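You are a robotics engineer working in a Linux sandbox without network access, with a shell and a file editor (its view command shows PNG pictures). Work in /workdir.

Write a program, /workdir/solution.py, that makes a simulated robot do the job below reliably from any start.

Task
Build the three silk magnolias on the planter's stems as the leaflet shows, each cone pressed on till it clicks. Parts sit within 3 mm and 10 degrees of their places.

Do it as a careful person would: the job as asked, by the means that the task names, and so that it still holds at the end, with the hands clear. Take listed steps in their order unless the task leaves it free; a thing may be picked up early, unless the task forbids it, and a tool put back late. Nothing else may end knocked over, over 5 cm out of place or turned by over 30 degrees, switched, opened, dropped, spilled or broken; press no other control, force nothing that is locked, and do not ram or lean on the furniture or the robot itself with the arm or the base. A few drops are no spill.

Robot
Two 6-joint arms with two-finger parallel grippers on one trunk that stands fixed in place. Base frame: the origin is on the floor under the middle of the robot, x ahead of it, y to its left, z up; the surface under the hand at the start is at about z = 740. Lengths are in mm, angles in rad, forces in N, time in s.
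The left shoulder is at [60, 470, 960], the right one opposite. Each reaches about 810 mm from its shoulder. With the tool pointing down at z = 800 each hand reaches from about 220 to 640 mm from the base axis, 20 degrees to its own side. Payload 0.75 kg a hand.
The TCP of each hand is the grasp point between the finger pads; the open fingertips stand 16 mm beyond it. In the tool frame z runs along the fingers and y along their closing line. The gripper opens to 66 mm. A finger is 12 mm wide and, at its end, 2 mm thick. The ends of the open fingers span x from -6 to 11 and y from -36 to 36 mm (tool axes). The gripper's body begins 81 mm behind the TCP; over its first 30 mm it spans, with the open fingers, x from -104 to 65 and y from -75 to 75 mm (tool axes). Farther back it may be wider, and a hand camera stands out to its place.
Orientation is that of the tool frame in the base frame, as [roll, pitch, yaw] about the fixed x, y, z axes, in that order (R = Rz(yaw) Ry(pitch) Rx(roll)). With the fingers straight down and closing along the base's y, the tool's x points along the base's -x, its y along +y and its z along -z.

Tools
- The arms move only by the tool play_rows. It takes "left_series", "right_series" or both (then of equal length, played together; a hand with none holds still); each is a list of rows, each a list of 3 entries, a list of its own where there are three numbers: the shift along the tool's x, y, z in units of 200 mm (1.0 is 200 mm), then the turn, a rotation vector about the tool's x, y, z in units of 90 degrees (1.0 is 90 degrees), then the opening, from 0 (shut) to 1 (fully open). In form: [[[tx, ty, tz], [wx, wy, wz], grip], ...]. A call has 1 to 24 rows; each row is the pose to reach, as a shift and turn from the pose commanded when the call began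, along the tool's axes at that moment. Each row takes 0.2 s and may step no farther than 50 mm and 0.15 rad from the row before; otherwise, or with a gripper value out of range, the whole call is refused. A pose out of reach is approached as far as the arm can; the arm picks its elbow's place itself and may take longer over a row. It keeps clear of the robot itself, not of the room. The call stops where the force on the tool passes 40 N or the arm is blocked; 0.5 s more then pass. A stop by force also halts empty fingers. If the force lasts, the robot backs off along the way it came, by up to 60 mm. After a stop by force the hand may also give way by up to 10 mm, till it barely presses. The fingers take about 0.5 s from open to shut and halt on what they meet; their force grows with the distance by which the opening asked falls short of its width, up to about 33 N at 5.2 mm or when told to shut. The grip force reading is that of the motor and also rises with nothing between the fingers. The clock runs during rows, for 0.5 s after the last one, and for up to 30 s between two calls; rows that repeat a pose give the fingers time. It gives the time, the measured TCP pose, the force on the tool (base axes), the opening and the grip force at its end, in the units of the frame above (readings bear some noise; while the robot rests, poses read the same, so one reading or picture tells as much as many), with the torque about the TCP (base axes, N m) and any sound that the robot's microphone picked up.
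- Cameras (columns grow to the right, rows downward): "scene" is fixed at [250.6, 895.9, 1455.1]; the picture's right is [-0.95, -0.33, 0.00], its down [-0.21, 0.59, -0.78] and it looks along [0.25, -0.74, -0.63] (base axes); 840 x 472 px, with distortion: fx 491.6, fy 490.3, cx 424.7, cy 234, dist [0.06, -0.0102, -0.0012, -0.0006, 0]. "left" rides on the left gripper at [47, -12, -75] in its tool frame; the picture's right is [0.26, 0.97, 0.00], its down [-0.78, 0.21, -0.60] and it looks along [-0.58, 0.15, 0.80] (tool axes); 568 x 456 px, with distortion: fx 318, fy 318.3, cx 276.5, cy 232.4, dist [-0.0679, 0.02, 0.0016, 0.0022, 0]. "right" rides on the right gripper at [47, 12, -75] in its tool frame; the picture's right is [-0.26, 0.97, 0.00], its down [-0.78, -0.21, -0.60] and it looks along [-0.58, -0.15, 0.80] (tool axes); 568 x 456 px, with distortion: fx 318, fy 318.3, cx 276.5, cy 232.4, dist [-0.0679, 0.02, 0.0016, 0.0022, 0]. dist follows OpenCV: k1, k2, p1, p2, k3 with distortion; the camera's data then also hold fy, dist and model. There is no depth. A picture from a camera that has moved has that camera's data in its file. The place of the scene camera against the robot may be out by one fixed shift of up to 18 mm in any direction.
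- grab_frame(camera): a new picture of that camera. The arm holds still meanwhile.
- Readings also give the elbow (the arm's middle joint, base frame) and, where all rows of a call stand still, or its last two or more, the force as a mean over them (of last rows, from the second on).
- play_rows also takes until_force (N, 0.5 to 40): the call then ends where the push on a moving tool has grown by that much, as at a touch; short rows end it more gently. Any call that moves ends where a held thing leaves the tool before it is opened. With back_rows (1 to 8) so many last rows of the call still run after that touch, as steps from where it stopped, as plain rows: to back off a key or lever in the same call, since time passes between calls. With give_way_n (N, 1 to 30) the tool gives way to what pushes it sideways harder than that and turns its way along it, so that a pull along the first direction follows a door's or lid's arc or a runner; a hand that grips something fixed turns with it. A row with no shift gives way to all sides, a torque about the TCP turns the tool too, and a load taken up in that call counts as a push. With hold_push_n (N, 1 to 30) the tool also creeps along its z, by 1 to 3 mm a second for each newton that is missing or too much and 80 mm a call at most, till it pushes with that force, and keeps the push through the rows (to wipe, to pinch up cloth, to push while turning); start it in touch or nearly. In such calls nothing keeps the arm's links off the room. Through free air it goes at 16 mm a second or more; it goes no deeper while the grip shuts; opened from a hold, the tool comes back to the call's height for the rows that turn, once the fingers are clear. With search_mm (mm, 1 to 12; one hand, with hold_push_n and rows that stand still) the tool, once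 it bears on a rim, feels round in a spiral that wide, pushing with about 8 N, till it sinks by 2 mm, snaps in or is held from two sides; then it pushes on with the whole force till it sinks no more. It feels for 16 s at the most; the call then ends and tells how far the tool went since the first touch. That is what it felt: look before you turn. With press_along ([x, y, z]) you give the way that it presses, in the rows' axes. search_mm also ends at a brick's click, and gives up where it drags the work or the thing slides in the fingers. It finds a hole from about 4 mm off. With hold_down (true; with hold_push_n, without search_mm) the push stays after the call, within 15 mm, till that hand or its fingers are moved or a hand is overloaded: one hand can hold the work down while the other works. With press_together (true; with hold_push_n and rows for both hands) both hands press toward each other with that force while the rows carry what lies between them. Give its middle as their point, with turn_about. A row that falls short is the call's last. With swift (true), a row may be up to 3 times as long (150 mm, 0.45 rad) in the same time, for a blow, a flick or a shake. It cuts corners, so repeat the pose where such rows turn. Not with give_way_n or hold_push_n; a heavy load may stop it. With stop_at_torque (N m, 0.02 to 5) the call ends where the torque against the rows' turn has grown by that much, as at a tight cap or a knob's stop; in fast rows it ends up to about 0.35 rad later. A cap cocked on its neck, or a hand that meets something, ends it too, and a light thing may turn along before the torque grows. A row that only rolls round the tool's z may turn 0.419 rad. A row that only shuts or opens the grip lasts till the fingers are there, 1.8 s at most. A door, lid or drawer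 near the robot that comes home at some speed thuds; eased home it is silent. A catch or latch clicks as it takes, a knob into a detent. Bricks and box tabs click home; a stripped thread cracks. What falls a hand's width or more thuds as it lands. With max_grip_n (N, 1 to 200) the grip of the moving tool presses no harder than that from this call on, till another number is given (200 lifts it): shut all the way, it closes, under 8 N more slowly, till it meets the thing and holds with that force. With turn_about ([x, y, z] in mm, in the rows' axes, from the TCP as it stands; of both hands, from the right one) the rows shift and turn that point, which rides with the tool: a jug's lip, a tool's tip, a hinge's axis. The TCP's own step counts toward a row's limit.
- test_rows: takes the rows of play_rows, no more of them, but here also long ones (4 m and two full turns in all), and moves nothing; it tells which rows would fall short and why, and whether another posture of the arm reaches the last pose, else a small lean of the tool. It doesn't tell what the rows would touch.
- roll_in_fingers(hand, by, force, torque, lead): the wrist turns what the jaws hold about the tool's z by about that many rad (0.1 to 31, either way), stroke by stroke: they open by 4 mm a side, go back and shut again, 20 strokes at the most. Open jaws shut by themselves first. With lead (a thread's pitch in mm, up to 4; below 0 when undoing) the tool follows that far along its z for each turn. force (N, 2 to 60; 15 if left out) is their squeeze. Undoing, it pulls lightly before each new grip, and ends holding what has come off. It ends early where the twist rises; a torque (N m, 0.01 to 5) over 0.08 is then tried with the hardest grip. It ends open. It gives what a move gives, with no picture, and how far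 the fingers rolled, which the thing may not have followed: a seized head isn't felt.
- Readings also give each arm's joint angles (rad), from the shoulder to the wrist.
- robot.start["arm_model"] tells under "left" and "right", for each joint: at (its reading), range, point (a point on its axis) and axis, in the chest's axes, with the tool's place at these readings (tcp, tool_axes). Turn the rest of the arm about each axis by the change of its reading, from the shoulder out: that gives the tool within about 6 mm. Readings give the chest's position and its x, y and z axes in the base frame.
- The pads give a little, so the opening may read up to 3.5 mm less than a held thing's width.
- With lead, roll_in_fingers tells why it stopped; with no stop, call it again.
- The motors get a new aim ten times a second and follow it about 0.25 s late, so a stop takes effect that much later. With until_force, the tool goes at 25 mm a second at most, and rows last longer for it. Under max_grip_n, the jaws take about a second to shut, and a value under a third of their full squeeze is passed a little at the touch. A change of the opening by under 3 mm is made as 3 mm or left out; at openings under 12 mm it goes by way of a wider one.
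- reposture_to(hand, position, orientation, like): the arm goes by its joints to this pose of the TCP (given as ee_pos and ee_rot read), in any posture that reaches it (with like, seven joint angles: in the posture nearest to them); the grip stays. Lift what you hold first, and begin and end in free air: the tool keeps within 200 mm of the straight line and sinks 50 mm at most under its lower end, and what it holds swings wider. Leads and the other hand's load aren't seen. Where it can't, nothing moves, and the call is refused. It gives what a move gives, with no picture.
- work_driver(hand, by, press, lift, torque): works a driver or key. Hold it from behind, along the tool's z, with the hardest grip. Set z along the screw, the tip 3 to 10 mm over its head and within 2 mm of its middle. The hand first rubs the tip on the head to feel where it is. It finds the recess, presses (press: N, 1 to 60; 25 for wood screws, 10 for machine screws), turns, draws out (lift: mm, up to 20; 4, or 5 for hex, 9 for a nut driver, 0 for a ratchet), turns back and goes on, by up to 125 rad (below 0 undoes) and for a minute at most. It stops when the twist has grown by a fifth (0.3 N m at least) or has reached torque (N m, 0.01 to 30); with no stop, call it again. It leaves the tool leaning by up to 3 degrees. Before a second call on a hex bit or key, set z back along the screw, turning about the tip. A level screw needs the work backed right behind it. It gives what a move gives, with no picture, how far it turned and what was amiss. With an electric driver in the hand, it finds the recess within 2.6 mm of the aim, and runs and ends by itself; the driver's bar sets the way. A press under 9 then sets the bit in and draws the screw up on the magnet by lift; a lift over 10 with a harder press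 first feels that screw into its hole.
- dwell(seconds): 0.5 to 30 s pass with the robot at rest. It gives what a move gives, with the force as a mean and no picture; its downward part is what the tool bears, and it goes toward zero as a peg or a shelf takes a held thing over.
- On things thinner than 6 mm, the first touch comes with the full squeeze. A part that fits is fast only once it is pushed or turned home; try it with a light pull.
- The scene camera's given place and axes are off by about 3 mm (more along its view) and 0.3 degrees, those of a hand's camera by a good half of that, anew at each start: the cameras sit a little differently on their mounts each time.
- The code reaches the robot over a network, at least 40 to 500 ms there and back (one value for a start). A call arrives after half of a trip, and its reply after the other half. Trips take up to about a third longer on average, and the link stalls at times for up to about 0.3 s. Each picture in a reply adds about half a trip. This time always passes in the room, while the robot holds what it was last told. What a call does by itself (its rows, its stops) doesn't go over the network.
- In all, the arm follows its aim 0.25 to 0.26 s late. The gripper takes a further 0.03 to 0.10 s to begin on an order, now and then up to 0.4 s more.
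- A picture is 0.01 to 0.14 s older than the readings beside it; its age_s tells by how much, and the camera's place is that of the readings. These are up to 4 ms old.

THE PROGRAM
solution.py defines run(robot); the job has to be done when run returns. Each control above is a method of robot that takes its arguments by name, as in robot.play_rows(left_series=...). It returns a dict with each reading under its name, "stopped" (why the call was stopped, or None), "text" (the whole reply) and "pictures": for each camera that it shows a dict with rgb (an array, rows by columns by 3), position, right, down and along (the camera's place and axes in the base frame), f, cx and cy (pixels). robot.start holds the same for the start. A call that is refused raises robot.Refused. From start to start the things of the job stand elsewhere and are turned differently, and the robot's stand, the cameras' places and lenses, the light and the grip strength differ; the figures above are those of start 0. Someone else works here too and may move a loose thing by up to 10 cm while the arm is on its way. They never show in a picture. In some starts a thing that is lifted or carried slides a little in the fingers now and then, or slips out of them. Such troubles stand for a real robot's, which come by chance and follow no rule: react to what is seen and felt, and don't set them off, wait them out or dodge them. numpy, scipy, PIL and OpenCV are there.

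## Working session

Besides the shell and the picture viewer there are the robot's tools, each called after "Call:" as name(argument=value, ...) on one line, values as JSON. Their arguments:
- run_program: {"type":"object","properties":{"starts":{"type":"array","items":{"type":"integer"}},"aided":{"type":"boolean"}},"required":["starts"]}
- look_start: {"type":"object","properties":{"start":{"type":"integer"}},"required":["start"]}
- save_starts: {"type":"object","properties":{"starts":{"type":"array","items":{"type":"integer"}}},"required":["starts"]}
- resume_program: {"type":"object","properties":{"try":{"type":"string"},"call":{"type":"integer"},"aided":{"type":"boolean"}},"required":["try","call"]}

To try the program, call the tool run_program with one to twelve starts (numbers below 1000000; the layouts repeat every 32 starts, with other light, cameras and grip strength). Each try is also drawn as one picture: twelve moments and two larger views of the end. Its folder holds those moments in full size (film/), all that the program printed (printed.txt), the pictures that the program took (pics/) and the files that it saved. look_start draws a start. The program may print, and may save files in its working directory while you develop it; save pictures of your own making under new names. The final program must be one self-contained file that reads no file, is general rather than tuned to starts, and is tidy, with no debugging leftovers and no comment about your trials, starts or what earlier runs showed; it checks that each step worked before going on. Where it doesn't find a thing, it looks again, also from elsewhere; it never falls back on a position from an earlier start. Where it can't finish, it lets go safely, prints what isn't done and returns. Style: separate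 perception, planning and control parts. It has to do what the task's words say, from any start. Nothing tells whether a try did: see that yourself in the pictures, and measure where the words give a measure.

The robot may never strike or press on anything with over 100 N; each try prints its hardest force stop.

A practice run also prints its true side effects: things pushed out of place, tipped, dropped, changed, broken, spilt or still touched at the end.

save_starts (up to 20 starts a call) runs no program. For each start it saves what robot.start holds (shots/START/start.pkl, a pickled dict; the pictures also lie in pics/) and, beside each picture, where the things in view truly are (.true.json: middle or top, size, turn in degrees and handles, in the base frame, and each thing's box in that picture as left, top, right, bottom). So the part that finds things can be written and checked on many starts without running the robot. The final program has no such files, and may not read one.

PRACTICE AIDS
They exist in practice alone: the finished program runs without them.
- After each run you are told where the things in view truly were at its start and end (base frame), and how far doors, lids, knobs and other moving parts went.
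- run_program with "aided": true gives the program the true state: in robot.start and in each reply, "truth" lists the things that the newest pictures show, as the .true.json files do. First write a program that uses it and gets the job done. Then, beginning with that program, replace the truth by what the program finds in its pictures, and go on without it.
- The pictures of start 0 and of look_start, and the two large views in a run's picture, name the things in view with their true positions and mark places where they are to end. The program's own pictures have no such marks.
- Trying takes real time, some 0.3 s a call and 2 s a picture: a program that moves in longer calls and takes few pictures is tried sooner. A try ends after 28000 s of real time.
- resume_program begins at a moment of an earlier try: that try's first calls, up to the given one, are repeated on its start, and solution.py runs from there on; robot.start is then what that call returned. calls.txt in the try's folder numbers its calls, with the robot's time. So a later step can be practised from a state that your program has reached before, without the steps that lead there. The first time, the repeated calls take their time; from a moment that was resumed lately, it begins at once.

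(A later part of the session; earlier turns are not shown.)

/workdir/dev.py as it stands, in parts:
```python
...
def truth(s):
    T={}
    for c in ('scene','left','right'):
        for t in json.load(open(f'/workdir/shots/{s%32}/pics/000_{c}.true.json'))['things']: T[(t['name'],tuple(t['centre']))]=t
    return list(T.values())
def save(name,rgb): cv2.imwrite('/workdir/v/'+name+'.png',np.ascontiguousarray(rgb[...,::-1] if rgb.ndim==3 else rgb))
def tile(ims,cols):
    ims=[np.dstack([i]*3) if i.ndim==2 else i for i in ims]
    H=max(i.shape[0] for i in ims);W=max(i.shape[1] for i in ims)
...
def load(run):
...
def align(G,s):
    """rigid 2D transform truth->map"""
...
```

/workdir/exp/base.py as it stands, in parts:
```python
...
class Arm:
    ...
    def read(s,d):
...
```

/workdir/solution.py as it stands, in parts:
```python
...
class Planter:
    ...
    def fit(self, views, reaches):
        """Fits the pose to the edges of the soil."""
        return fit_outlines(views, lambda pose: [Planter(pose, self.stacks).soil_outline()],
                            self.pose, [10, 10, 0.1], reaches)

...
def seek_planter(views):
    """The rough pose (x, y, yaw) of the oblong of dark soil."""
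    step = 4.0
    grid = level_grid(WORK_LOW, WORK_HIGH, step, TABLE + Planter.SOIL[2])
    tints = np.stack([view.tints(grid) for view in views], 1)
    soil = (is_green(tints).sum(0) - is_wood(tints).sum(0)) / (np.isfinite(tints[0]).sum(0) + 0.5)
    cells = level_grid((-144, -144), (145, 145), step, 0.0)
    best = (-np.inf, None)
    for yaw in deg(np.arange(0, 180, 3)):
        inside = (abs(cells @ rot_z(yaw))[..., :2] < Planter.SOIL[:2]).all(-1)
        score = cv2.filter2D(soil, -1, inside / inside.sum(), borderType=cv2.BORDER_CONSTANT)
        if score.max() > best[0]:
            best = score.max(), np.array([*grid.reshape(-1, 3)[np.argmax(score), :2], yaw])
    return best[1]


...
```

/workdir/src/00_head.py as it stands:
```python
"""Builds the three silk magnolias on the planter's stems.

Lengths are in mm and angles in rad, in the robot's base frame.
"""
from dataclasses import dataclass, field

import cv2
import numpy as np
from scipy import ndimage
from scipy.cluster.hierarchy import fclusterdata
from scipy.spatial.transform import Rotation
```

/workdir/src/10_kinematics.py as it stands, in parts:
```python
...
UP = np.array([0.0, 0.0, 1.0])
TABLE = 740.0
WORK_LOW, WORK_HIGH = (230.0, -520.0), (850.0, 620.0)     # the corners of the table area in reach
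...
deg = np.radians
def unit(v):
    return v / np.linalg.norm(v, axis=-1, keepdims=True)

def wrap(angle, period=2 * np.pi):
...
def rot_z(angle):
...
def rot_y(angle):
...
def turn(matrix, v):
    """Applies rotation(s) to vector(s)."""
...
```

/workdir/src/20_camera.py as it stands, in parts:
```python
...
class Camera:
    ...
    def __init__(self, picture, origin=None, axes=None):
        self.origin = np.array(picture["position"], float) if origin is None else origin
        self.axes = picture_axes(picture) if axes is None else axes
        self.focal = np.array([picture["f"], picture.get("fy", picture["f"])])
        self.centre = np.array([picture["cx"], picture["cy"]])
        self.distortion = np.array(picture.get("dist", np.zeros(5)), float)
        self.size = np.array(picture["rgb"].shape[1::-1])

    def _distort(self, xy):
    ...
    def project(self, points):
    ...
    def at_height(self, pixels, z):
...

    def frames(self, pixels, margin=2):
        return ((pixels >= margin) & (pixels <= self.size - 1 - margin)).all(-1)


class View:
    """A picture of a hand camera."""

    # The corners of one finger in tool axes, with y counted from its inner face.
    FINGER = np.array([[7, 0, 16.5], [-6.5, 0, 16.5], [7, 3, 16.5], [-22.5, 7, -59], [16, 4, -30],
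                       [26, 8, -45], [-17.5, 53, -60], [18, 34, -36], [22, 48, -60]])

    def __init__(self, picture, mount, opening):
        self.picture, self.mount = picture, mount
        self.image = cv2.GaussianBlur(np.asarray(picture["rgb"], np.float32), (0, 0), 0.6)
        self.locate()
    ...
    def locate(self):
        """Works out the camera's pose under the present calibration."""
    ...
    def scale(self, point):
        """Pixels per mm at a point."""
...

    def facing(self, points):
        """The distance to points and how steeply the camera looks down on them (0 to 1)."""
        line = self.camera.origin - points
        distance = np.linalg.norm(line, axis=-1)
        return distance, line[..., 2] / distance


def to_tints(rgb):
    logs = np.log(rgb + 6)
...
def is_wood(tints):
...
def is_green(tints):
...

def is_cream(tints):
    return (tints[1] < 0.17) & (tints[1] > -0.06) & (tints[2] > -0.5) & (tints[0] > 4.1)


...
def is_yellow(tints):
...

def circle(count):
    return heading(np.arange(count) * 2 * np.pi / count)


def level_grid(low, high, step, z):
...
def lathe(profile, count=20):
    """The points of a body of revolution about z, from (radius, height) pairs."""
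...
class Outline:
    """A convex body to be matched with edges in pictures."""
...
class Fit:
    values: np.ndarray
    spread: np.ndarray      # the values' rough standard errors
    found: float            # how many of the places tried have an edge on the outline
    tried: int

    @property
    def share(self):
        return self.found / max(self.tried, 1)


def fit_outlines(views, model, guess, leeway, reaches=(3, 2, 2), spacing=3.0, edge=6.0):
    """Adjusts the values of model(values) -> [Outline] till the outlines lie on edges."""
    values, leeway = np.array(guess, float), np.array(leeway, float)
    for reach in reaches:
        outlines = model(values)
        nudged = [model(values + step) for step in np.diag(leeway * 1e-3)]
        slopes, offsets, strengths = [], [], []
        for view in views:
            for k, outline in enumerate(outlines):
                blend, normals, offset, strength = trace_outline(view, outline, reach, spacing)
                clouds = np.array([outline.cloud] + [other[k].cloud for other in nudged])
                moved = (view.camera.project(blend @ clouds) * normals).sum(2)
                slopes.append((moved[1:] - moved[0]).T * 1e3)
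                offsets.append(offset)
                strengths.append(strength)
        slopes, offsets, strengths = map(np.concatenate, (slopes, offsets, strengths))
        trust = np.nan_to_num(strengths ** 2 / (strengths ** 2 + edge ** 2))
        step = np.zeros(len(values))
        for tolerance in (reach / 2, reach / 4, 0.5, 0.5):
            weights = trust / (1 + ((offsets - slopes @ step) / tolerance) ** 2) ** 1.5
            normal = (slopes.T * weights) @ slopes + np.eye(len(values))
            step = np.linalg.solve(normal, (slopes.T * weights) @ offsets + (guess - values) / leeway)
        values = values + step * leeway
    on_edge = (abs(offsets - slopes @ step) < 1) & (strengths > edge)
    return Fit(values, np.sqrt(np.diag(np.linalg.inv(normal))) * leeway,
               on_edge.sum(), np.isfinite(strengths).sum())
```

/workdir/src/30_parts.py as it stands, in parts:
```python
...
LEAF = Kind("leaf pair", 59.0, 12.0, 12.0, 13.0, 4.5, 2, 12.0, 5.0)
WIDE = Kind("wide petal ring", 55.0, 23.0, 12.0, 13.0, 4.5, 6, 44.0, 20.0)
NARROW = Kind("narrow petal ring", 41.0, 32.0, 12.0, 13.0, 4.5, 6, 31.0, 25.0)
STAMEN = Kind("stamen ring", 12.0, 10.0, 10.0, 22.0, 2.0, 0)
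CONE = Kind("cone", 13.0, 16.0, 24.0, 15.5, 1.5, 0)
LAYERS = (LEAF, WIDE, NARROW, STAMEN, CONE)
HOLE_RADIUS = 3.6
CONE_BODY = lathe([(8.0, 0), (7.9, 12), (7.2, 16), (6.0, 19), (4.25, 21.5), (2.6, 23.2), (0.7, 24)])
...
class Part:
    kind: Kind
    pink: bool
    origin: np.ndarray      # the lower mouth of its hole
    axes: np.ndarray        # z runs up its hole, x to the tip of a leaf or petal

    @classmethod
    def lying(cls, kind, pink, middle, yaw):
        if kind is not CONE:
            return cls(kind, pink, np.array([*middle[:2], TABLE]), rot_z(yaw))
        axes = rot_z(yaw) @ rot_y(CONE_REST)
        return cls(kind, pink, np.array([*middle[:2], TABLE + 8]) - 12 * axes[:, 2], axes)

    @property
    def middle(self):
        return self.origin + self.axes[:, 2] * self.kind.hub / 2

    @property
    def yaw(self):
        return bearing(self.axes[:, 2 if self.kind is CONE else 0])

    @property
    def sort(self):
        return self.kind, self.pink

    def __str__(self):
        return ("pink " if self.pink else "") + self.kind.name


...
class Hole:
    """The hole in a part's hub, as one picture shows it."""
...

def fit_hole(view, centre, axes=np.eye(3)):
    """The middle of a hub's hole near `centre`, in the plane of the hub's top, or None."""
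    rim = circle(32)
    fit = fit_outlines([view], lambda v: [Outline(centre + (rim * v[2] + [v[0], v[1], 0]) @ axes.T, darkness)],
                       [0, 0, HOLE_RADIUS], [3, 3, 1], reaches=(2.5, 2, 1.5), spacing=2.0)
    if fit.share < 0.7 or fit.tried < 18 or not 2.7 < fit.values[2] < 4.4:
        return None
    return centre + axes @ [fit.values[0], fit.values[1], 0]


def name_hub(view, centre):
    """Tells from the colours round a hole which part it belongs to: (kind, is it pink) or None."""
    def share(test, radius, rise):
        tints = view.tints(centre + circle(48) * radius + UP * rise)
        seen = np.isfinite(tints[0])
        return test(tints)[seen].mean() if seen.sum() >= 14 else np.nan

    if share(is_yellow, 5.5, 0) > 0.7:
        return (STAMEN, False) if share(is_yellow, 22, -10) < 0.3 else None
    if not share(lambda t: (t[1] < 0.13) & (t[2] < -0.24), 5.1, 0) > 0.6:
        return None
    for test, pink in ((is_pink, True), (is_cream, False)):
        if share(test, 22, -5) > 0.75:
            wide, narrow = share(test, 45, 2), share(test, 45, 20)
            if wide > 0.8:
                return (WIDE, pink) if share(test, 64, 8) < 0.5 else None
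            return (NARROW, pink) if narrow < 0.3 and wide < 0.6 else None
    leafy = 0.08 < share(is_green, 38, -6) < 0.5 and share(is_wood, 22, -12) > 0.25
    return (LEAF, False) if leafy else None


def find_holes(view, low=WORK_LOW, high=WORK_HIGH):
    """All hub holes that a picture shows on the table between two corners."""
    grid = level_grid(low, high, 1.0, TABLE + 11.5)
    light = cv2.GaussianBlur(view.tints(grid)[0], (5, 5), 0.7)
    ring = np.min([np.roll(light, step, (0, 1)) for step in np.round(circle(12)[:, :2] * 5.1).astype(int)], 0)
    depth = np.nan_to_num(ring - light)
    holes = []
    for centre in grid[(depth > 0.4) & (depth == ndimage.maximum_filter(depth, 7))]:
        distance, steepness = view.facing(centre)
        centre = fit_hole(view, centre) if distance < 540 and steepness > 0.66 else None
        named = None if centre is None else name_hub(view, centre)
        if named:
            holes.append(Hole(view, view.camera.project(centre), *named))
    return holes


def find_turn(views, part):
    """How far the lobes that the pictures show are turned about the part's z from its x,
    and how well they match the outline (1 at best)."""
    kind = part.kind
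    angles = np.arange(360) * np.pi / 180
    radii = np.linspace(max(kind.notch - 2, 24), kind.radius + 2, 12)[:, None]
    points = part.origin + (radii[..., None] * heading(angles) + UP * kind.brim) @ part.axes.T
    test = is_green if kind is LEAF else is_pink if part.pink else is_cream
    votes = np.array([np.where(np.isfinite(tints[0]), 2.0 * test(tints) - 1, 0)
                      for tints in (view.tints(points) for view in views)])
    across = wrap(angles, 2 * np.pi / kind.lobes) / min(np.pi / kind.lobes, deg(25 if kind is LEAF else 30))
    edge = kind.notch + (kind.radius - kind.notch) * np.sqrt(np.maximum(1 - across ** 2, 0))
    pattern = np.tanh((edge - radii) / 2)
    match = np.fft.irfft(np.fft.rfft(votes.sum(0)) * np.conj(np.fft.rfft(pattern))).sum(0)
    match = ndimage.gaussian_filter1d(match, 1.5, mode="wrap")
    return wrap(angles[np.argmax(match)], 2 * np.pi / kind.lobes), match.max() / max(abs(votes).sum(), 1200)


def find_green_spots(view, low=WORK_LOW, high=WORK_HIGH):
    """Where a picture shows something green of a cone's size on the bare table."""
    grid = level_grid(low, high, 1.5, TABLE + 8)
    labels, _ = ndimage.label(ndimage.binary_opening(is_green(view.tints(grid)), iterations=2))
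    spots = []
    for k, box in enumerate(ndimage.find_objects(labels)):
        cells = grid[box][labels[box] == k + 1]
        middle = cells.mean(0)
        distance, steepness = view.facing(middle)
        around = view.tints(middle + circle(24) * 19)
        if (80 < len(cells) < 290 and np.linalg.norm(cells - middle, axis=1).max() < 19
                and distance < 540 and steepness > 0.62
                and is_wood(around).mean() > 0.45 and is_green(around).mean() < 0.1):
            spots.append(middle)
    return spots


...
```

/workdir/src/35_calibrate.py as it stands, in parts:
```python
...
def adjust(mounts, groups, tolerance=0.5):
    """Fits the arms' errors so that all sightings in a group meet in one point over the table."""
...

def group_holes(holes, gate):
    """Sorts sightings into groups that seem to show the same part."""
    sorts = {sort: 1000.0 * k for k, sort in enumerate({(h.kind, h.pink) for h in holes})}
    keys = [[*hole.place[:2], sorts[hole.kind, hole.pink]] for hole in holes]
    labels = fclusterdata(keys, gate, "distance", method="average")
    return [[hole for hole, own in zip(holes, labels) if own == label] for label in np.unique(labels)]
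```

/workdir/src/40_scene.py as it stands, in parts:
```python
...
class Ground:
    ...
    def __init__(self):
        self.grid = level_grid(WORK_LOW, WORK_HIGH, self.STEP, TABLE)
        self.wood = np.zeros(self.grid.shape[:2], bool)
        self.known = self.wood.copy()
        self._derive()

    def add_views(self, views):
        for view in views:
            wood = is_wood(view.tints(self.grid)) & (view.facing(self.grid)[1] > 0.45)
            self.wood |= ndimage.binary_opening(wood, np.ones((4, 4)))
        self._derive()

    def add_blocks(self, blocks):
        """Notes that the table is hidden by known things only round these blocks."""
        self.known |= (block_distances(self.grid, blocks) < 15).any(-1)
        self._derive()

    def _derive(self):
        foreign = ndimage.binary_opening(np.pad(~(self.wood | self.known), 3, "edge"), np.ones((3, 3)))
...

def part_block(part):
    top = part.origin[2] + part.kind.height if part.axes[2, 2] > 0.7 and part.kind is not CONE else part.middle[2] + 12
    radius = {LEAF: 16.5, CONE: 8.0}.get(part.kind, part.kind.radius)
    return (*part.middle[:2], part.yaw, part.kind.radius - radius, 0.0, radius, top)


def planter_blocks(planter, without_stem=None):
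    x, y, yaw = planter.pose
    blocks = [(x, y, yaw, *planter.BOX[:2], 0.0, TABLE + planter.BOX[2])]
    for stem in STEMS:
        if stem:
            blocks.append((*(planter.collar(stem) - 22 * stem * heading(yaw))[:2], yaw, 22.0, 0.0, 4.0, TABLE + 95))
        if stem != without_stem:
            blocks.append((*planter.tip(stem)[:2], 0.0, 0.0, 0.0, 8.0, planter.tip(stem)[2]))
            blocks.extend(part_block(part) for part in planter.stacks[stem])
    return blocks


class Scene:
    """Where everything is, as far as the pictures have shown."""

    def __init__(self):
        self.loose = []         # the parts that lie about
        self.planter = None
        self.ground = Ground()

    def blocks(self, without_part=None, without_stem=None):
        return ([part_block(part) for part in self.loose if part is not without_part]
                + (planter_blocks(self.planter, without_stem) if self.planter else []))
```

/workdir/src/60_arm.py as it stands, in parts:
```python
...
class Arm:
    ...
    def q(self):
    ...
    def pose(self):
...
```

View /workdir/v/a.png

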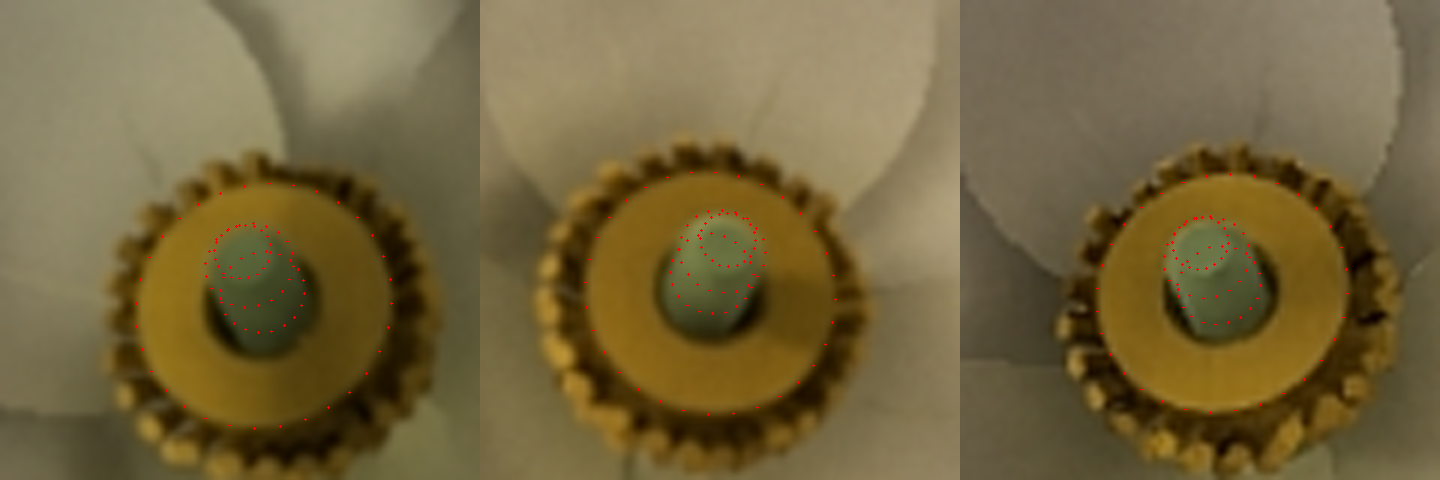

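```bash
cd /workdir && cp -r src src_old && python3 - <<'E'
import re
s=open('src/20_camera.py').read()
s=s.replace('''def is_cream(tints):''','''def is_leaf(tints):
    return is_green(tints) & (tints[1] < -0.25)


def is_cream(tints):''')
s=s.replace('''def circle(count):''','''def blueness(rgb):
    return to_tints(rgb) @ [0, -20, 20]


def circle(count):''')
s=s.replace('''class View:
    """A picture of a hand camera."""
''','''def good_sight(origin, points):
    """Whether points are near enough, and seen steeply enough, to make out parts there."""
    line = origin - points
    distance = np.linalg.norm(line, axis=-1)
    return (distance < 540) & (line[..., 2] > 0.65 * distance)


class View:
    """A picture of a hand camera."""
''')
s=s.replace('''

    def facing(self, points):
        """The distance to points and how steeply the camera looks down on them (0 to 1)."""
        line = self.camera.origin - points
        distance = np.linalg.norm(line, axis=-1)
        return distance, line[..., 2] / distance
''','\n')
s=s.replace('''

    def frames(self, pixels, margin=2):
        return ((pixels >= margin) & (pixels <= self.size - 1 - margin)).all(-1)
''','\n')
s=s.replace('''        self.size = np.array(picture["rgb"].shape[1::-1])
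''','')
s=s.replace('''    spread: np.ndarray      # the values' rough standard errors
''','')
s=s.replace('''    return Fit(values, np.sqrt(np.diag(np.linalg.inv(normal))) * leeway,
               on_edge.sum(), np.isfinite(strengths).sum())''','''    return Fit(values, on_edge.sum(), np.isfinite(strengths).sum())''')
open('src/20_camera.py','w').write(s)

s=open('src/30_parts.py').read()
a=s.index('def fit_hole('); b=s.index('def name_hub(')
s=s[:a]+'''def fit_hole(view, centre):
    """The middle of a lying hub's hole near `centre`, or None."""
    fit = fit_outlines([view], lambda v: [Outline(centre + circle(32) * v[2] + [v[0], v[1], 0], darkness)],
                       [0, 0, HOLE_RADIUS], [3, 3, 1], (max(2.5, 1.5 * view.scale(centre)), 2, 1.5), 2.0)
    if fit.share < 0.7 or fit.tried < 18 or not 2.7 < fit.values[2] < 4.4:
        return None
    return centre + [*fit.values[:2], 0]


def find_hole_centres(view, low=WORK_LOW, high=WORK_HIGH, rise=11.5):
    """The middles of the round dark holes that a picture shows between two corners of the table."""
    grid = level_grid(low, high, 1.0, TABLE + rise)
    light = cv2.GaussianBlur(view.tints(grid)[0], (5, 5), 0.7)
    ring = np.min([np.roll(light, step, (0, 1)) for step in np.round(circle(12)[:, :2] * 5.1).astype(int)], 0)
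    depth = np.nan_to_num(ring - light)
    peaks = grid[(depth > 0.4) & (depth == ndimage.maximum_filter(depth, 7))]
    centres = [fit_hole(view, peak) for peak in peaks[good_sight(view.camera.origin, peaks)]]
    return [centre for centre in centres if centre is not None]


'''+s[b:]
a=s.index('def find_holes('); b=s.index('def find_turn(')
s=s[:a]+'''def find_holes(view):
    """All hub holes that a picture shows on the table."""
    named = [(view.camera.project(centre), name_hub(view, centre)) for centre in find_hole_centres(view)]
    return [Hole(view, pixel, *name) for pixel, name in named if name]


'''+s[b:]
s=s.replace("test = is_green if kind is LEAF else is_pink if part.pink else is_cream","test = is_leaf if kind is LEAF else is_pink if part.pink else is_cream")
a=s.index('def find_green_spots(')
s=s[:a]+'''def find_green_spots(view):
    """Where a picture shows something green of a cone's size on the bare table."""
    grid = level_grid(WORK_LOW, WORK_HIGH, 1.5, TABLE + 8)
    labels, _ = ndimage.label(ndimage.binary_opening(is_green(view.tints(grid)), iterations=2))
    spots = []
    for k, box in enumerate(ndimage.find_objects(labels)):
        cells = grid[box][labels[box] == k + 1]
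        middle = cells.mean(0)
        around = view.tints(middle + circle(24) * 19)
        if (80 < len(cells) < 290 and np.linalg.norm(cells - middle, axis=1).max() < 19
                and good_sight(view.camera.origin, middle)
                and is_wood(around).mean() > 0.45 and is_green(around).mean() < 0.1):
            spots.append(middle)
    return spots


def fit_cone(views, middle):
    """The lying cone near `middle`, or None."""
    def model(values):
        cone = Part.lying(CONE, False, values, values[2])
        return [Outline(cone.origin + CONE_BODY @ cone.axes.T, greenness)]

    reach = max(5, 3.5 * max(view.scale(middle) for view in views))
    fits = [fit_outlines(views, model, [*middle[:2], yaw], [3, 3, 0.6], (reach, reach / 2, 3, 2), 2.0, 3.0)
            for yaw in np.arange(6) * np.pi / 3]
    best = max(fits, key=lambda fit: fit.found)
    return Part.lying(CONE, False, best.values, best.values[2]) if best.share > 0.45 and best.found > 15 else None


def clusters(items, keys, gate):
    """Sorts items into groups whose keys lie close together."""
    if len(items) < 2:
        return [[item] for item in items]
    labels = fclusterdata(keys, gate, "distance", method="average")
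    return [[item for item, own in zip(items, labels) if own == label] for label in np.unique(labels)]


def group_holes(holes, gate):
    """Sorts sightings into groups that seem to show the same part."""
    return clusters(holes, [[*hole.place[:2], 1000 * LAYERS.index(hole.kind), 1000 * hole.pink] for hole in holes], gate)


class Sightings:
    """What a series of pictures shows of the parts that lie on the table."""

    def __init__(self, views=()):
        self.views, self.holes, self.spots = [], [], []
        for view in views:
            self.add(view)

    def add(self, view):
        """Takes in a picture, and returns the places where it seems to show a part."""
        holes, spots = find_holes(view), find_green_spots(view)
        self.views.append(view)
        self.holes.extend(holes)
        self.spots.extend((view, view.camera.project(spot)) for spot in spots)
        return [hole.place for hole in holes] + spots

    def parts(self):
        """The parts on which two or more pictures agree, the surest first."""
        found = []
        for group in group_holes(self.holes, 6):
            part = Part.lying(group[0].kind, group[0].pink, np.median([hole.place for hole in group], 0), 0.0)
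            if part.kind.lobes:
                part.axes = rot_z(find_turn([hole.view for hole in group], part)[0])
            found.append((len(group), part))
        spots = [(view, view.camera.at_height(pixel, TABLE + 8)) for view, pixel in self.spots]
        for group in clusters(spots, [place for _, place in spots], 8):
            if len(group) > 1:
                views, places = zip(*group)
                found.append((len(group), fit_cone(views, np.mean(places, 0))))
        return [part for count, part in sorted(found, key=lambda pair: -pair[0]) if count > 1 and part]


def refind(view, part):
    """A lying part as a close picture shows it, or None if it isn't at its place."""
    if part.kind is CONE:
        return fit_cone([view], part.middle)
    for centre in find_hole_centres(view, part.middle - 13, part.middle + 13, part.kind.hub):
        if np.linalg.norm((centre - part.middle)[:2]) < 6:
            found = Part.lying(part.kind, part.pink, centre, part.yaw)
            twist, match = find_turn([view], found) if part.kind.lobes else (0.0, 0.0)
            return Part.lying(part.kind, part.pink, centre, part.yaw + twist) if match > 0.35 else found
    return None


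def is_gone(view, part):
    """Whether a picture shows the bare table at a part's place."""
    return is_wood(view.tints(part.middle + circle(12) * 5)).mean() > 0.9


# =============================================================================
# Perception: a part between the fingers
# =============================================================================

PAD = np.array([0.0, 0.0, 10.0])        # the point between the pads that is set on a part's axis


@dataclass
class Hold:
    """How a part sits in the hand: its origin and axes in the tool's axes."""
    part: Part
    origin: np.ndarray
    axes: np.ndarray

    @classmethod
    def of(cls, part, position, axes):
        inward = np.swapaxes(axes, -1, -2)
        return cls(part, turn(inward, part.origin - position), inward @ part.axes)

    def hand_pose(self, origin, axes):
        """The tool pose that gives the part this pose."""
        tool = axes @ np.swapaxes(self.axes, -1, -2)
        return origin - turn(tool, self.origin), tool

    def part_at(self, position, axes):
        return Part(self.part.kind, self.part.pink, position + axes @ self.origin, axes @ self.axes)

    def slid(self, shift, pitch):
        """The hold after the part has shifted, and has swung about the closing line."""
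        return Hold(self.part, PAD + shift + rot_y(pitch) @ (self.origin - PAD), rot_y(pitch) @ self.axes)

    def balls(self):
        """Balls (x, y, z, radius) in tool axes that cover the part."""
        kind = self.part.kind
        rim = circle(2 if kind is LEAF else 10) * max(kind.radius - 14, 0) + UP * (kind.brim or kind.hub / 2)
        points = np.concatenate([rim, rim * [0.5, 0.5, 0.6]])
        return np.c_[self.origin + points @ self.axes.T, np.full(len(points), 16.0)]


def held_outlines(part):
    """The edges of a part that show while it is between the fingers."""
    if part.kind is CONE:
        return [Outline(part.origin + CONE_BODY @ part.axes.T, greenness)]

    def rim(radius, height):
        return part.origin + lathe([(radius, height)], 32) @ part.axes.T

    def through(height):
        def shown(view, points):
            eye, points = ((p - part.origin) @ part.axes for p in (view.camera.origin, points))
            crossing = eye + (points - eye) * (height - eye[2]) / (points[:, 2:] - eye[2])
            return np.hypot(crossing[:, 0], crossing[:, 1]) < HOLE_RADIUS
        return shown

    top, bottom = part.kind.hub, 1.0
    return [Outline(rim(9.05 if part.kind is STAMEN else 7.05, top)),
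            Outline(rim(HOLE_RADIUS, top), None, through(bottom)),
            Outline(rim(HOLE_RADIUS, bottom), None, through(top))]


def fit_hold(view, hold):
    """How a part sits in the fingers now, or None if the picture doesn't show it there."""
    def model(values):
        return held_outlines(hold.slid(values[:3], values[3]).part_at(*view.hand))

    def fit(x, z, pitch):
        return fit_outlines([view], model, [x, 0, z, pitch], [1.5, 0.7, 1.5, 0.05], (5, 3, 2, 2), 2.0, 3.0)

    good, fair = (0.45, 0.3) if hold.part.kind is CONE else (0.7, 0.5)
    best = fit(0, 0, 0)
    if best.share < good:
        others = [fit(x, z, pitch) for x in (-5, -2.5, 0, 2.5, 5) for z in (-4, 0, 4) for pitch in (-0.15, 0, 0.15)]
        best = max([best, *others], key=lambda f: f.found * (1 - 0.01 * np.linalg.norm(f.values * [1, 1, 1, 30])))
    return hold.slid(best.values[:3], best.values[3]) if best.share > fair else None


def lobe_edges(view, part):
    """The edges that run outward on a part's lobes, by radius and degree."""
    kind = part.kind
    radii = np.linspace(16, kind.radius + 2, 24)[:, None, None]
    tints = view.tints(part.origin + (radii * circle(360) + UP * kind.brim * (radii / kind.radius) ** 2) @ part.axes.T)
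    edges = np.tanh(np.linalg.norm(np.roll(tints, 1, 2) - np.roll(tints, -1, 2), axis=0) / 0.15)
    seen = ndimage.minimum_filter(np.isfinite(edges), (3, 15), mode=("nearest", "wrap"))
    edges = np.nan_to_num(edges)
    return seen * (edges - ndimage.uniform_filter1d(edges, 15, mode="wrap"))


def find_spin(before, after, part):
    """How far a part has spun on its pin between two pictures, and how well they then match."""
    first, second = lobe_edges(before, part), lobe_edges(after, part)
    match = np.fft.irfft(np.fft.rfft(second) * np.conj(np.fft.rfft(first))).sum(0)
    match /= np.sqrt((first ** 2).sum() * (second ** 2).sum()) + 1e-9
    steps = np.arange(-45, 46)
    return deg(steps[np.argmax(match[steps])]), match[steps].max()
'''
open('src/30_parts.py','w').write(s)

s=open('src/35_calibrate.py').read()
s=s[:s.index('def group_holes(')]+'''def calibrate(mounts, sightings):
    """Calibrates the arms, trusting ever closer agreement between the sightings."""
    for gate, tolerance in ((45, 12), (35, 6), (25, 3), (12, 1.5), (8, 0.7), (6, 0.4)):
        misses = adjust(mounts, group_holes(sightings.holes, gate), tolerance)
        for view in sightings.views:
            view.locate()
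    return misses
'''
open('src/35_calibrate.py','w').write(s)
E
cat > src/32_planter.py <<'E'


# =============================================================================
# Perception: the planter
# =============================================================================

STEMS = (-1, 1, 0)      # in the order they are served: the tall middle flower would be in the way


@dataclass
class Planter:
    """Its place and turn, and how many layers each of its stems bears."""
    pose: np.ndarray        # x, y, yaw
    layers: dict = field(default_factory=lambda: dict.fromkeys(STEMS, 0))

    BOX = (140.0, 42.5, 57.0)       # half length, half width, height
    SOIL = (131.9, 34.35, 56.2)
    PIN_LENGTH = 55.0

    @property
    def axes(self):
        return rot_z(self.pose[2])

    @property
    def foot(self):
        return np.array([*self.pose[:2], TABLE])

    def collar(self, stem):
        return self.foot + self.axes @ [124.0 * stem, 0.0, 115.0 if stem else 160.0]

    def tip(self, stem):
        return self.collar(stem) + UP * self.PIN_LENGTH

    def place(self, stem, kind):
        """The part of this kind on this stem, as the leaflet shows it: the middle flower is the pink
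        one, and the tips of the leaves and petals point along the planter."""
        seat = self.collar(stem) + UP * sum(below.hub for below in LAYERS[:LAYERS.index(kind)])
        return Part(kind, stem == 0 and kind in (WIDE, NARROW), seat, self.axes)

    def parts(self, stem):
        return [self.place(stem, kind) for kind in LAYERS[:self.layers[stem]]]

    def wanted(self, stem):
        return [self.place(stem, kind) for kind in LAYERS[self.layers[stem]:]]

    def shows(self, eye, points):
        """Which points the box and the flowers leave in view from `eye`."""
        share = np.maximum(TABLE + self.SOIL[2] - points[..., 2:], 0) / (eye[..., 2:] - points[..., 2:])
        at_rim = (points + share * (eye - points) - self.foot) @ self.axes
        clear = (share[..., 0] < 1e-3) | (abs(at_rim[..., :2]) > np.add(self.BOX[:2], 8)).any(-1)
        for stem in STEMS:
            if self.layers[stem]:
                clear &= np.linalg.norm(np.cross(unit(points - eye), self.collar(stem) + UP * 25 - eye), axis=-1) > 55
        return clear

    def fit(self, views):
        """Fits the pose to the edges of the soil."""
        def model(pose):
            planter = Planter(pose, self.layers)
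            corners = np.array([[1, 1, 1], [1, -1, 1], [-1, -1, 1], [-1, 1, 1]]) * self.SOIL
            return [Outline(planter.foot + corners @ planter.axes.T, darkness,
                            lambda view, points: planter.shows(view.camera.origin, points))]

        return fit_outlines(views, model, self.pose, [10, 10, 0.1], (10, 6, 4, 3, 2))


def seek_planter(views):
    """The rough pose (x, y, yaw) of the oblong of dark soil."""
    step = 4.0
    grid = level_grid(WORK_LOW, WORK_HIGH, step, TABLE + Planter.SOIL[2])
    tints = np.stack([view.tints(grid) for view in views], 1)
    soil = (is_green(tints).sum(0) - is_wood(tints).sum(0)) / (np.isfinite(tints[0]).sum(0) + 0.5)
    cells = level_grid((-144, -144), (145, 145), step, 0.0)
    best = (-np.inf, None)
    for yaw in deg(np.arange(0, 180, 3)):
        inside = (abs(cells @ rot_z(yaw))[..., :2] < Planter.SOIL[:2]).all(-1)
        score = cv2.filter2D(soil, -1, inside / inside.sum(), borderType=cv2.BORDER_CONSTANT)
        if score.max() > best[0]:
            best = score.max(), np.array([*grid.reshape(-1, 3)[np.argmax(score), :2], yaw])
    return best[1]


def find_planter(views, before=None):
    """The planter that the pictures show, or None; its stems keep the names they had `before`."""
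    guesses = [Planter(seek_planter(views))]
    if before:
        guesses[0].pose[2] = before.pose[2] + wrap(guesses[0].pose[2] - before.pose[2], np.pi)
        guesses = [Planter(guesses[0].pose, before.layers), before]
    best = max((guess.fit(views) for guess in guesses), key=lambda fit: fit.found)
    return Planter(best.values, guesses[0].layers) if best.share > 0.5 and best.found > 100 else None


def find_pin_through_hole(view, expected):
    """The tip of a pin, a dark spot in the hole of the part that is held just over it; or None."""
    grid = level_grid(expected - 6, expected + 6, 0.2, expected[2])
    light = np.nan_to_num(view.tints(grid)[0], nan=3.0)
    radius = np.hypot(*np.mgrid[-14:15, -14:15]) * 0.2
    spot, halo = radius < 1.4, (radius > 2.1) & (radius < 2.8)
    depth = cv2.filter2D(light, -1, halo / halo.sum() - spot / spot.sum())
    depth[np.linalg.norm(grid - expected, axis=2) > 3.2] = 0
    return grid.reshape(-1, 3)[np.argmax(depth)] if depth.max() > 0.6 else None


def find_pin_over_stamens(view, expected):
    """The tip of a pin that stands out of a stamen ring near `expected`, or None."""
    def disc(shift):
        return [Outline(expected + [*shift, 0] + lathe([(9.1, -9.0)], 32))]

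    def pin(shift):
        return [Outline(expected + [*shift, 0] + lathe([(3.0, -8.0), (3.0, -2.6), (1.9, 0.0)]), blueness,
                        lambda _, points: points[:, 2] > expected[2] - 6.5)]

    grid = level_grid(expected - 20, expected + 20, 0.5, expected[2] - 9)
    yellow = ndimage.binary_fill_holes(is_yellow(view.tints(grid)))
    if not 180 < yellow.sum() / 4 < 650:
        return None
    ring = fit_outlines([view], disc, (grid[yellow].mean(0) - expected)[:2], [3, 3], (6, 4, 3, 2), 2.0)
    tip = fit_outlines([view], pin, ring.values, [1, 1], (4, 3, 2), 1.5, 3.0)
    if ring.share < 0.6:
        return None
    return expected + [*(0.3 * ring.values + 0.7 * tip.values if tip.share > 0.6 else ring.values), 0]
E
python3 - <<'E'
s=open('/workdir/src/40_scene.py').read()
s=s.replace('''        self.known = self.wood.copy()
        self._derive()

    def add_views(self, views):
        for view in views:
            wood = is_wood(view.tints(self.grid)) & (view.facing(self.grid)[1] > 0.45)
            self.wood |= ndimage.binary_opening(wood, np.ones((4, 4)))
        self._derive()
''','''        self.known = self.wood.copy()
        self.unseen = np.ones(self.wood.shape)      # how much a place wants another look
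        self._derive()

    def add_view(self, view, planter):
        tints, eye = view.tints(self.grid), view.camera.origin
        self.wood |= ndimage.binary_opening(is_wood(tints) & (unit(eye - self.grid)[..., 2] > 0.45), np.ones((4, 4)))
        self.unseen[np.isfinite(tints[0]) & good_sight(eye, self.grid) & planter.shows(eye, self.grid)] *= 0.35
        self._derive()

    def doubt(self, place, radius, weight):
        """Asks for another look round a place."""
        near = np.linalg.norm((self.grid - place)[..., :2], axis=-1) < radius
        self.unseen[near] = np.maximum(self.unseen[near], weight)
''')
a=s.index('def part_block(')
s=s[:a]+'''def part_block(part):
    radius = {LEAF: 16.5, CONE: 8.0}.get(part.kind, part.kind.radius)
    top = part.middle[2] + 12 if part.kind is CONE else part.origin[2] + part.kind.height
    return (*part.middle[:2], part.yaw, part.kind.radius - radius, 0.0, radius, top)


def box_block(pose):
    return (*pose, *Planter.BOX[:2], 0.0, TABLE + Planter.BOX[2])


def planter_blocks(planter, without_stem=None):
    blocks = [box_block(planter.pose)]
    for stem in STEMS:
        if stem:
            bend = planter.collar(stem) - 22 * stem * planter.axes[:, 0]
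            blocks.append((*bend[:2], planter.pose[2], 22.0, 0.0, 4.0, TABLE + 95))
        if stem != without_stem:
            blocks.append((*planter.tip(stem)[:2], 0.0, 0.0, 0.0, 8.0, planter.tip(stem)[2]))
            blocks.extend(part_block(part) for part in planter.parts(stem))
    return blocks


@dataclass
class Scene:
    """Where everything is, as far as the pictures have shown."""
    planter: Planter = None
    loose: list = field(default_factory=list)       # the parts that lie about
    ground: Ground = field(default_factory=Ground)

    def blocks(self, without_part=None, without_stem=None):
        return ([part_block(part) for part in self.loose if part is not without_part]
                + (planter_blocks(self.planter, without_stem) if self.planter else []))

    def missing(self):
        """How many parts of each sort are still wanted and not known to lie anywhere."""
        return (Counter(part.sort for stem in STEMS for part in self.planter.wanted(stem))
                - Counter(part.sort for part in self.loose))

    def forget(self, part):
        self.loose.remove(part)
        self.ground.doubt(part.middle, 130, 10.0)

    def forget_gone(self, view):
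        """Forgets the parts at whose places a picture shows the bare table."""
        for part in list(self.loose):
            if good_sight(view.camera.origin, part.middle) and is_gone(view, part):
                self.forget(part)

    def note_parts(self, seen):
        """Brings the list of loose parts up to date with the parts that have just been seen."""
        def distance(a, b):
            return np.linalg.norm(a.middle - b.middle)

        for part in seen:
            twins = [old for old in self.loose if distance(old, part) < 12]
            stale = [old for old in self.loose if old.sort == part.sort and distance(old, part) < 130
                     and all(distance(old, other) >= 12 for other in seen)]
            if twins:
                if twins[0].sort == part.sort:
                    twins[0].origin, twins[0].axes = part.origin, part.axes
            elif self.missing()[part.sort]:
                self.loose.append(part)
            elif stale:
                self.loose[self.loose.index(min(stale, key=lambda old: distance(old, part)))] = part
        self.ground.add_blocks(self.blocks())
'''
open('/workdir/src/40_scene.py','w').write(s)
s=open('/workdir/src/00_head.py').read()
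s=s.replace("from dataclasses import dataclass, field","from collections import Counter\nfrom dataclasses import dataclass, field, replace\nfrom itertools import permutations, product")
open('/workdir/src/00_head.py','w').write(s)
s=open('/workdir/src/30_parts.py').read()
s=s.replace("""    axes: np.ndarray        # z runs up its hole, x to the tip of a leaf or petal
""","""    axes: np.ndarray        # z runs up its hole, x to the tip of a leaf or petal
    relays: int = 0         # how often it has been laid elsewhere
    mishaps: list = field(default_factory=list)     # the moves that have failed on it
""")
open('/workdir/src/30_parts.py','w').write(s)
E
cat > t2.py <<'E'
exec(open('dev.py').read())
for r in sys.argv[1:]:
    L,M,V=load(r); t=time.time(); s=int(r.split('start')[1])
    G=Sightings(V[:18]); t1=time.time(); res=calibrate(list(M.values()),G); t2=time.time(); parts=G.parts(); t3=time.time(); P=find_planter(V[:18]); F=P.fit(V[:18])
    for v in V: v.locate()
    f,ang,e=align(group_holes(G.holes,6),s); T=truth(s)
    print(r,len(parts),'resid',np.percentile(res,[50,90]),'times %.1f %.1f %.1f %.1f'%(t1-t,t2-t1,t3-t2,time.time()-t3),'planter',F.found,F.share, 'align %.2f'%e)
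    def err(p):
        t=min(T,key=lambda t:np.linalg.norm(f(t['centre'])-p.middle[:2]))
        return '%s %.1f/%.0f'%(p.kind.name[0]+('' if p.kind.name.split()[0] in t['name'] else '?'+t['name']),np.linalg.norm(f(t['centre'])-p.middle[:2]),np.degrees(wrap(p.yaw-deg(t['yaw'])-ang,2*np.pi/(p.kind.lobes or 1))) if p.kind is not STAMEN else 0)
    print('  ',' '.join(err(p) for p in parts))
    if r.startswith('013'):
        for l in open(f'runs/{r}/notes.txt'):
            if ' hover ' in l:
                v=[v for v in V if v.index==int(l.split()[0])][0]; p=min(parts,key=lambda p:np.linalg.norm((p.middle-v.hand[0]-v.hand[1]@PAD)[:2])); q=refind(v,p)
                print('    hover',p,q and err(q),q and q.middle-p.middle, [str(x) for x in parts if good_sight(v.camera.origin,x.middle) and is_gone(v,x)])
E
python3 t2.py 013_start7 013_start25 013_start27 013_start1 > o1.txt & python3 t2.py 012_start0 012_start5 012_start13 012_start19 014_start2 014_start11 014_start26 > o2.txt; wait; cat o1.txt o2.txt
```

```text
013_start7 14 resid [0.13 0.24] times 5.8 0.5 0.4 0.7 planter 1131 0.8446601941747572 align 0.75
   l 0.2/-0 l 0.9/1 n 1.3/1 s 0.4/0 c 1.0/1 n 1.6/1 c 0.8/1 c 0.6/3 l 0.6/-0 w 1.7/-0 s 0.2/0 w 1.6/-0 w 0.7/-0 s 0.6/0
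    hover leaf pair l 1.2/1 [-0.58 -0.29  0.  ] []
    hover wide petal ring w 1.0/-0 [-0.18  0.39  0.  ] []
    hover narrow petal ring n 1.1/1 [-0.35 -0.36  0.  ] []
    hover stamen ring s 0.3/0 [-0.16 -0.29  0.  ] []
    hover cone c 0.4/3 [-0.22  0.52  0.  ] []
013_start25 15 resid [0.11 0.19] times 5.0 0.6 0.4 0.7 planter 1117 0.8679098679098679 align 0.85
   l 1.3/-0 s 0.6/0 s 0.5/0 s 0.3/0 c 0.8/-1 l 0.7/1 n 1.0/-0 c 0.6/-0 l 0.3/1 n 1.8/-0 w 1.6/-0 w 1.8/-0 w 1.9/-0 n 0.8/1 c 0.8/-0
    hover leaf pair l 0.3/1 [-0.2   0.47  0.  ] []
    hover wide petal ring None None []
    hover narrow petal ring n 1.8/-0 [0.42 0.37 0.  ] []
    hover stamen ring s 1.3/0 [-0.94  0.13  0.  ] ['leaf pair']
    hover cone c 0.9/0 [ 0.69 -0.22  0.  ] []
013_start27 14 resid [0.14 0.28] times 4.9 0.6 0.6 0.7 planter 974 0.881447963800905 align 0.54
   s 0.6/0 s 0.4/0 c 1.5/5 s 0.2/0 l 0.7/0 l 0.2/0 c 0.2/-1 l 0.5/-1 c 0.7/-2 n 1.3/0 n 0.8/0 n 1.1/0 w 1.2/0 w 0.3/0
    hover leaf pair None None []
    hover wide petal ring w 0.5/0 [-0.44 -0.14  0.  ] []
    hover narrow petal ring n 0.6/0 [-0.23  0.01  0.  ] []
    hover stamen ring s 0.7/0 [0.16 0.11 0.  ] []
    hover cone c 1.4/3 [0.43 0.48 0.  ] ['leaf pair']
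    hover wide petal ring None None []
013_start1 15 resid [0.15 0.28] times 5.1 0.5 0.5 0.7 planter 1333 0.878129117259552 align 0.69
   c 0.9/-1 l 0.0/-0 l 0.9/-0 c 0.7/-1 s 0.3/0 s 0.5/0 s 0.6/0 w 1.4/-0 l 0.3/-0 w 1.2/1 n 1.0/-0 n 0.2/-0 n 2.3/-0 c 0.9/-0 w 0.8/1
    hover leaf pair l 0.8/-0 [-0.24 -0.19  0.  ] []
012_start0 13 resid [0.13 0.29] times 6.2 0.5 0.3 0.6 planter 1675 0.8545918367346939 align 0.80
   s 0.7/0 l 0.1/0 s 0.4/0 s 0.4/0 w 2.2/0 c 1.0/1 w 1.6/0 w 1.4/0 l 1.1/1 n 0.9/0 n 0.5/1 c 1.7/-1 n 0.6/0
012_start5 13 resid [0.14 0.27] times 5.3 0.5 0.6 0.6 planter 1637 0.8633966244725738 align 0.69
   c 0.9/-3 s 0.7/0 s 0.9/0 w 1.2/1 s 0.5/0 w 0.8/1 c 0.7/1 l 0.8/-0 w 1.1/-0 c 1.0/-1 n 1.6/-1 l 0.7/1 n 1.1/1
012_start13 14 resid [0.15 0.32] times 5.5 0.5 0.6 0.7 planter 1713 0.827536231884058 align 0.76
   c 0.4/-2 s 0.4/0 s 0.8/0 w 1.5/-0 c 0.9/-7 s 0.6/0 n 1.6/1 l 0.3/-0 w 1.9/-0 c 0.4/-3 w 0.7/-0 l 0.2/1 n 1.7/1 n 1.3/2
012_start19 12 resid [0.12 0.31] times 5.8 0.5 0.6 0.7 planter 1796 0.9079878665318504 align 0.73
   s 0.4/0 s 0.2/0 c 0.6/2 c 1.8/-6 s 0.9/0 w 1.4/0 l 0.5/0 c 0.5/0 l 1.2/0 n 0.6/1 w 1.8/0 w 1.9/2
014_start2 15 resid [0.11 0.23] times 5.6 0.5 0.6 0.7 planter 1215 0.8933823529411765 align 0.65
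   c 0.4/-4 l 0.5/1 s 0.4/0 c 0.8/1 c 0.8/2 w 1.4/-0 s 0.9/0 l 0.4/1 l 0.2/-0 s 0.2/0 w 1.6/1 n 1.2/-0 n 0.8/-0 w 1.2/1 n 1.0/-0
014_start11 15 resid [0.13 0.36] times 5.2 0.6 0.5 0.7 planter 1256 0.8632302405498282 align 0.84
   c 1.2/2 n 1.4/0 s 0.9/0 s 0.3/0 s 0.3/0 l 1.5/-1 c 1.0/-0 c 0.2/-1 n 0.7/0 l 0.8/0 l 0.8/0 w 0.8/0 w 1.9/0 n 0.9/0 w 2.0/-1
014_start26 15 resid [0.11 0.22] times 5.6 0.5 0.6 0.7 planter 1285 0.8148383005707038 align 0.80
   c 0.6/-0 l 0.5/-0 s 0.1/0 s 0.4/0 c 1.0/1 s 0.4/0 n 1.7/1 c 0.1/-3 l 0.2/-0 l 0.6/1 n 0.9/1 w 2.0/1 w 1.5/-0 w 1.5/-0 n 1.6/-0
```

```bash
cd /workdir && cat > t3.py <<'E'
exec(open('dev.py').read())
ims=[]
for r in ('013_start25','013_start27','013_start7'):
    L,M,V=load(r); G=Sightings(V[:18]); calibrate(list(M.values()),G); parts=G.parts()
    for v in V: v.locate()
    for l in open(f'runs/{r}/notes.txt'):
        if ' hover ' in l and 'cone' not in l:
            v=[v for v in V if v.index==int(l.split()[0])][0]; p=min(parts,key=lambda p:np.linalg.norm((p.middle-v.hand[0]-v.hand[1]@PAD)[:2]))
            c=p.origin+UP*p.kind.hub
            grid = level_grid(c-13,c+13, 1.0, c[2]); light = cv2.GaussianBlur(v.tints(grid)[0], (5, 5), 0.7)
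            ring = np.min([np.roll(light, step, (0, 1)) for step in np.round(circle(12)[:, :2] * 5.1).astype(int)], 0); d=np.nan_to_num(ring-light)
            F=fit_outlines([v], lambda x: [Outline(c + circle(32) * x[2] + [x[0], x[1], 0], darkness)],[0, 0, HOLE_RADIUS], [3, 3, 1], (3.5, 2, 1.5), 2.0)
            print(r,p,'%.2f'%d.max(),grid.reshape(-1,3)[d.argmax()]-c,F.values,F.share,F.tried)
            px=v.camera.project(c).astype(int); ims.append(cv2.resize(v.picture['rgb'][px[1]-35:px[1]+35,px[0]-35:px[0]+35],None,fx=4,fy=4))
save('a',tile(ims,4))
E
python3 t3.py
```

```text
013_start25 leaf pair 2.77 [0. 0. 0.] [-0.24  0.49  3.53] 0.75 24
013_start25 wide petal ring 2.82 [0. 0. 0.] [0.33 0.26 3.66] 0.9166666666666666 24
013_start25 narrow petal ring 2.48 [0. 0. 0.] [0.43 0.35 3.49] 0.75 24
013_start25 stamen ring 3.03 [-1.  0.  0.] [-0.94  0.13  3.57] 0.875 24
013_start27 leaf pair 3.05 [0. 0. 0.] [-0.33  0.5   3.68] 0.625 24
013_start27 wide petal ring 2.95 [0. 0. 0.] [-0.48 -0.13  3.51] 0.8333333333333334 24
013_start27 narrow petal ring 2.22 [ 0. -1.  0.] [-0.22  0.02  3.49] 0.7916666666666666 24
013_start27 stamen ring 2.90 [0. 0. 0.] [0.18 0.12 3.54] 0.7916666666666666 24
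013_start7 leaf pair 2.32 [-1. -1.  0.] [-0.57 -0.31  3.59] 0.6666666666666666 24
013_start7 wide petal ring 2.76 [0. 0. 0.] [-0.19  0.4   3.48] 0.7916666666666666 24
013_start7 narrow petal ring 2.78 [ 0. -1.  0.] [-0.43 -0.33  3.61] 0.7916666666666666 24
013_start7 stamen ring 2.61 [0. 0. 0.] [-0.17 -0.31  3.48] 0.8333333333333334 24
```

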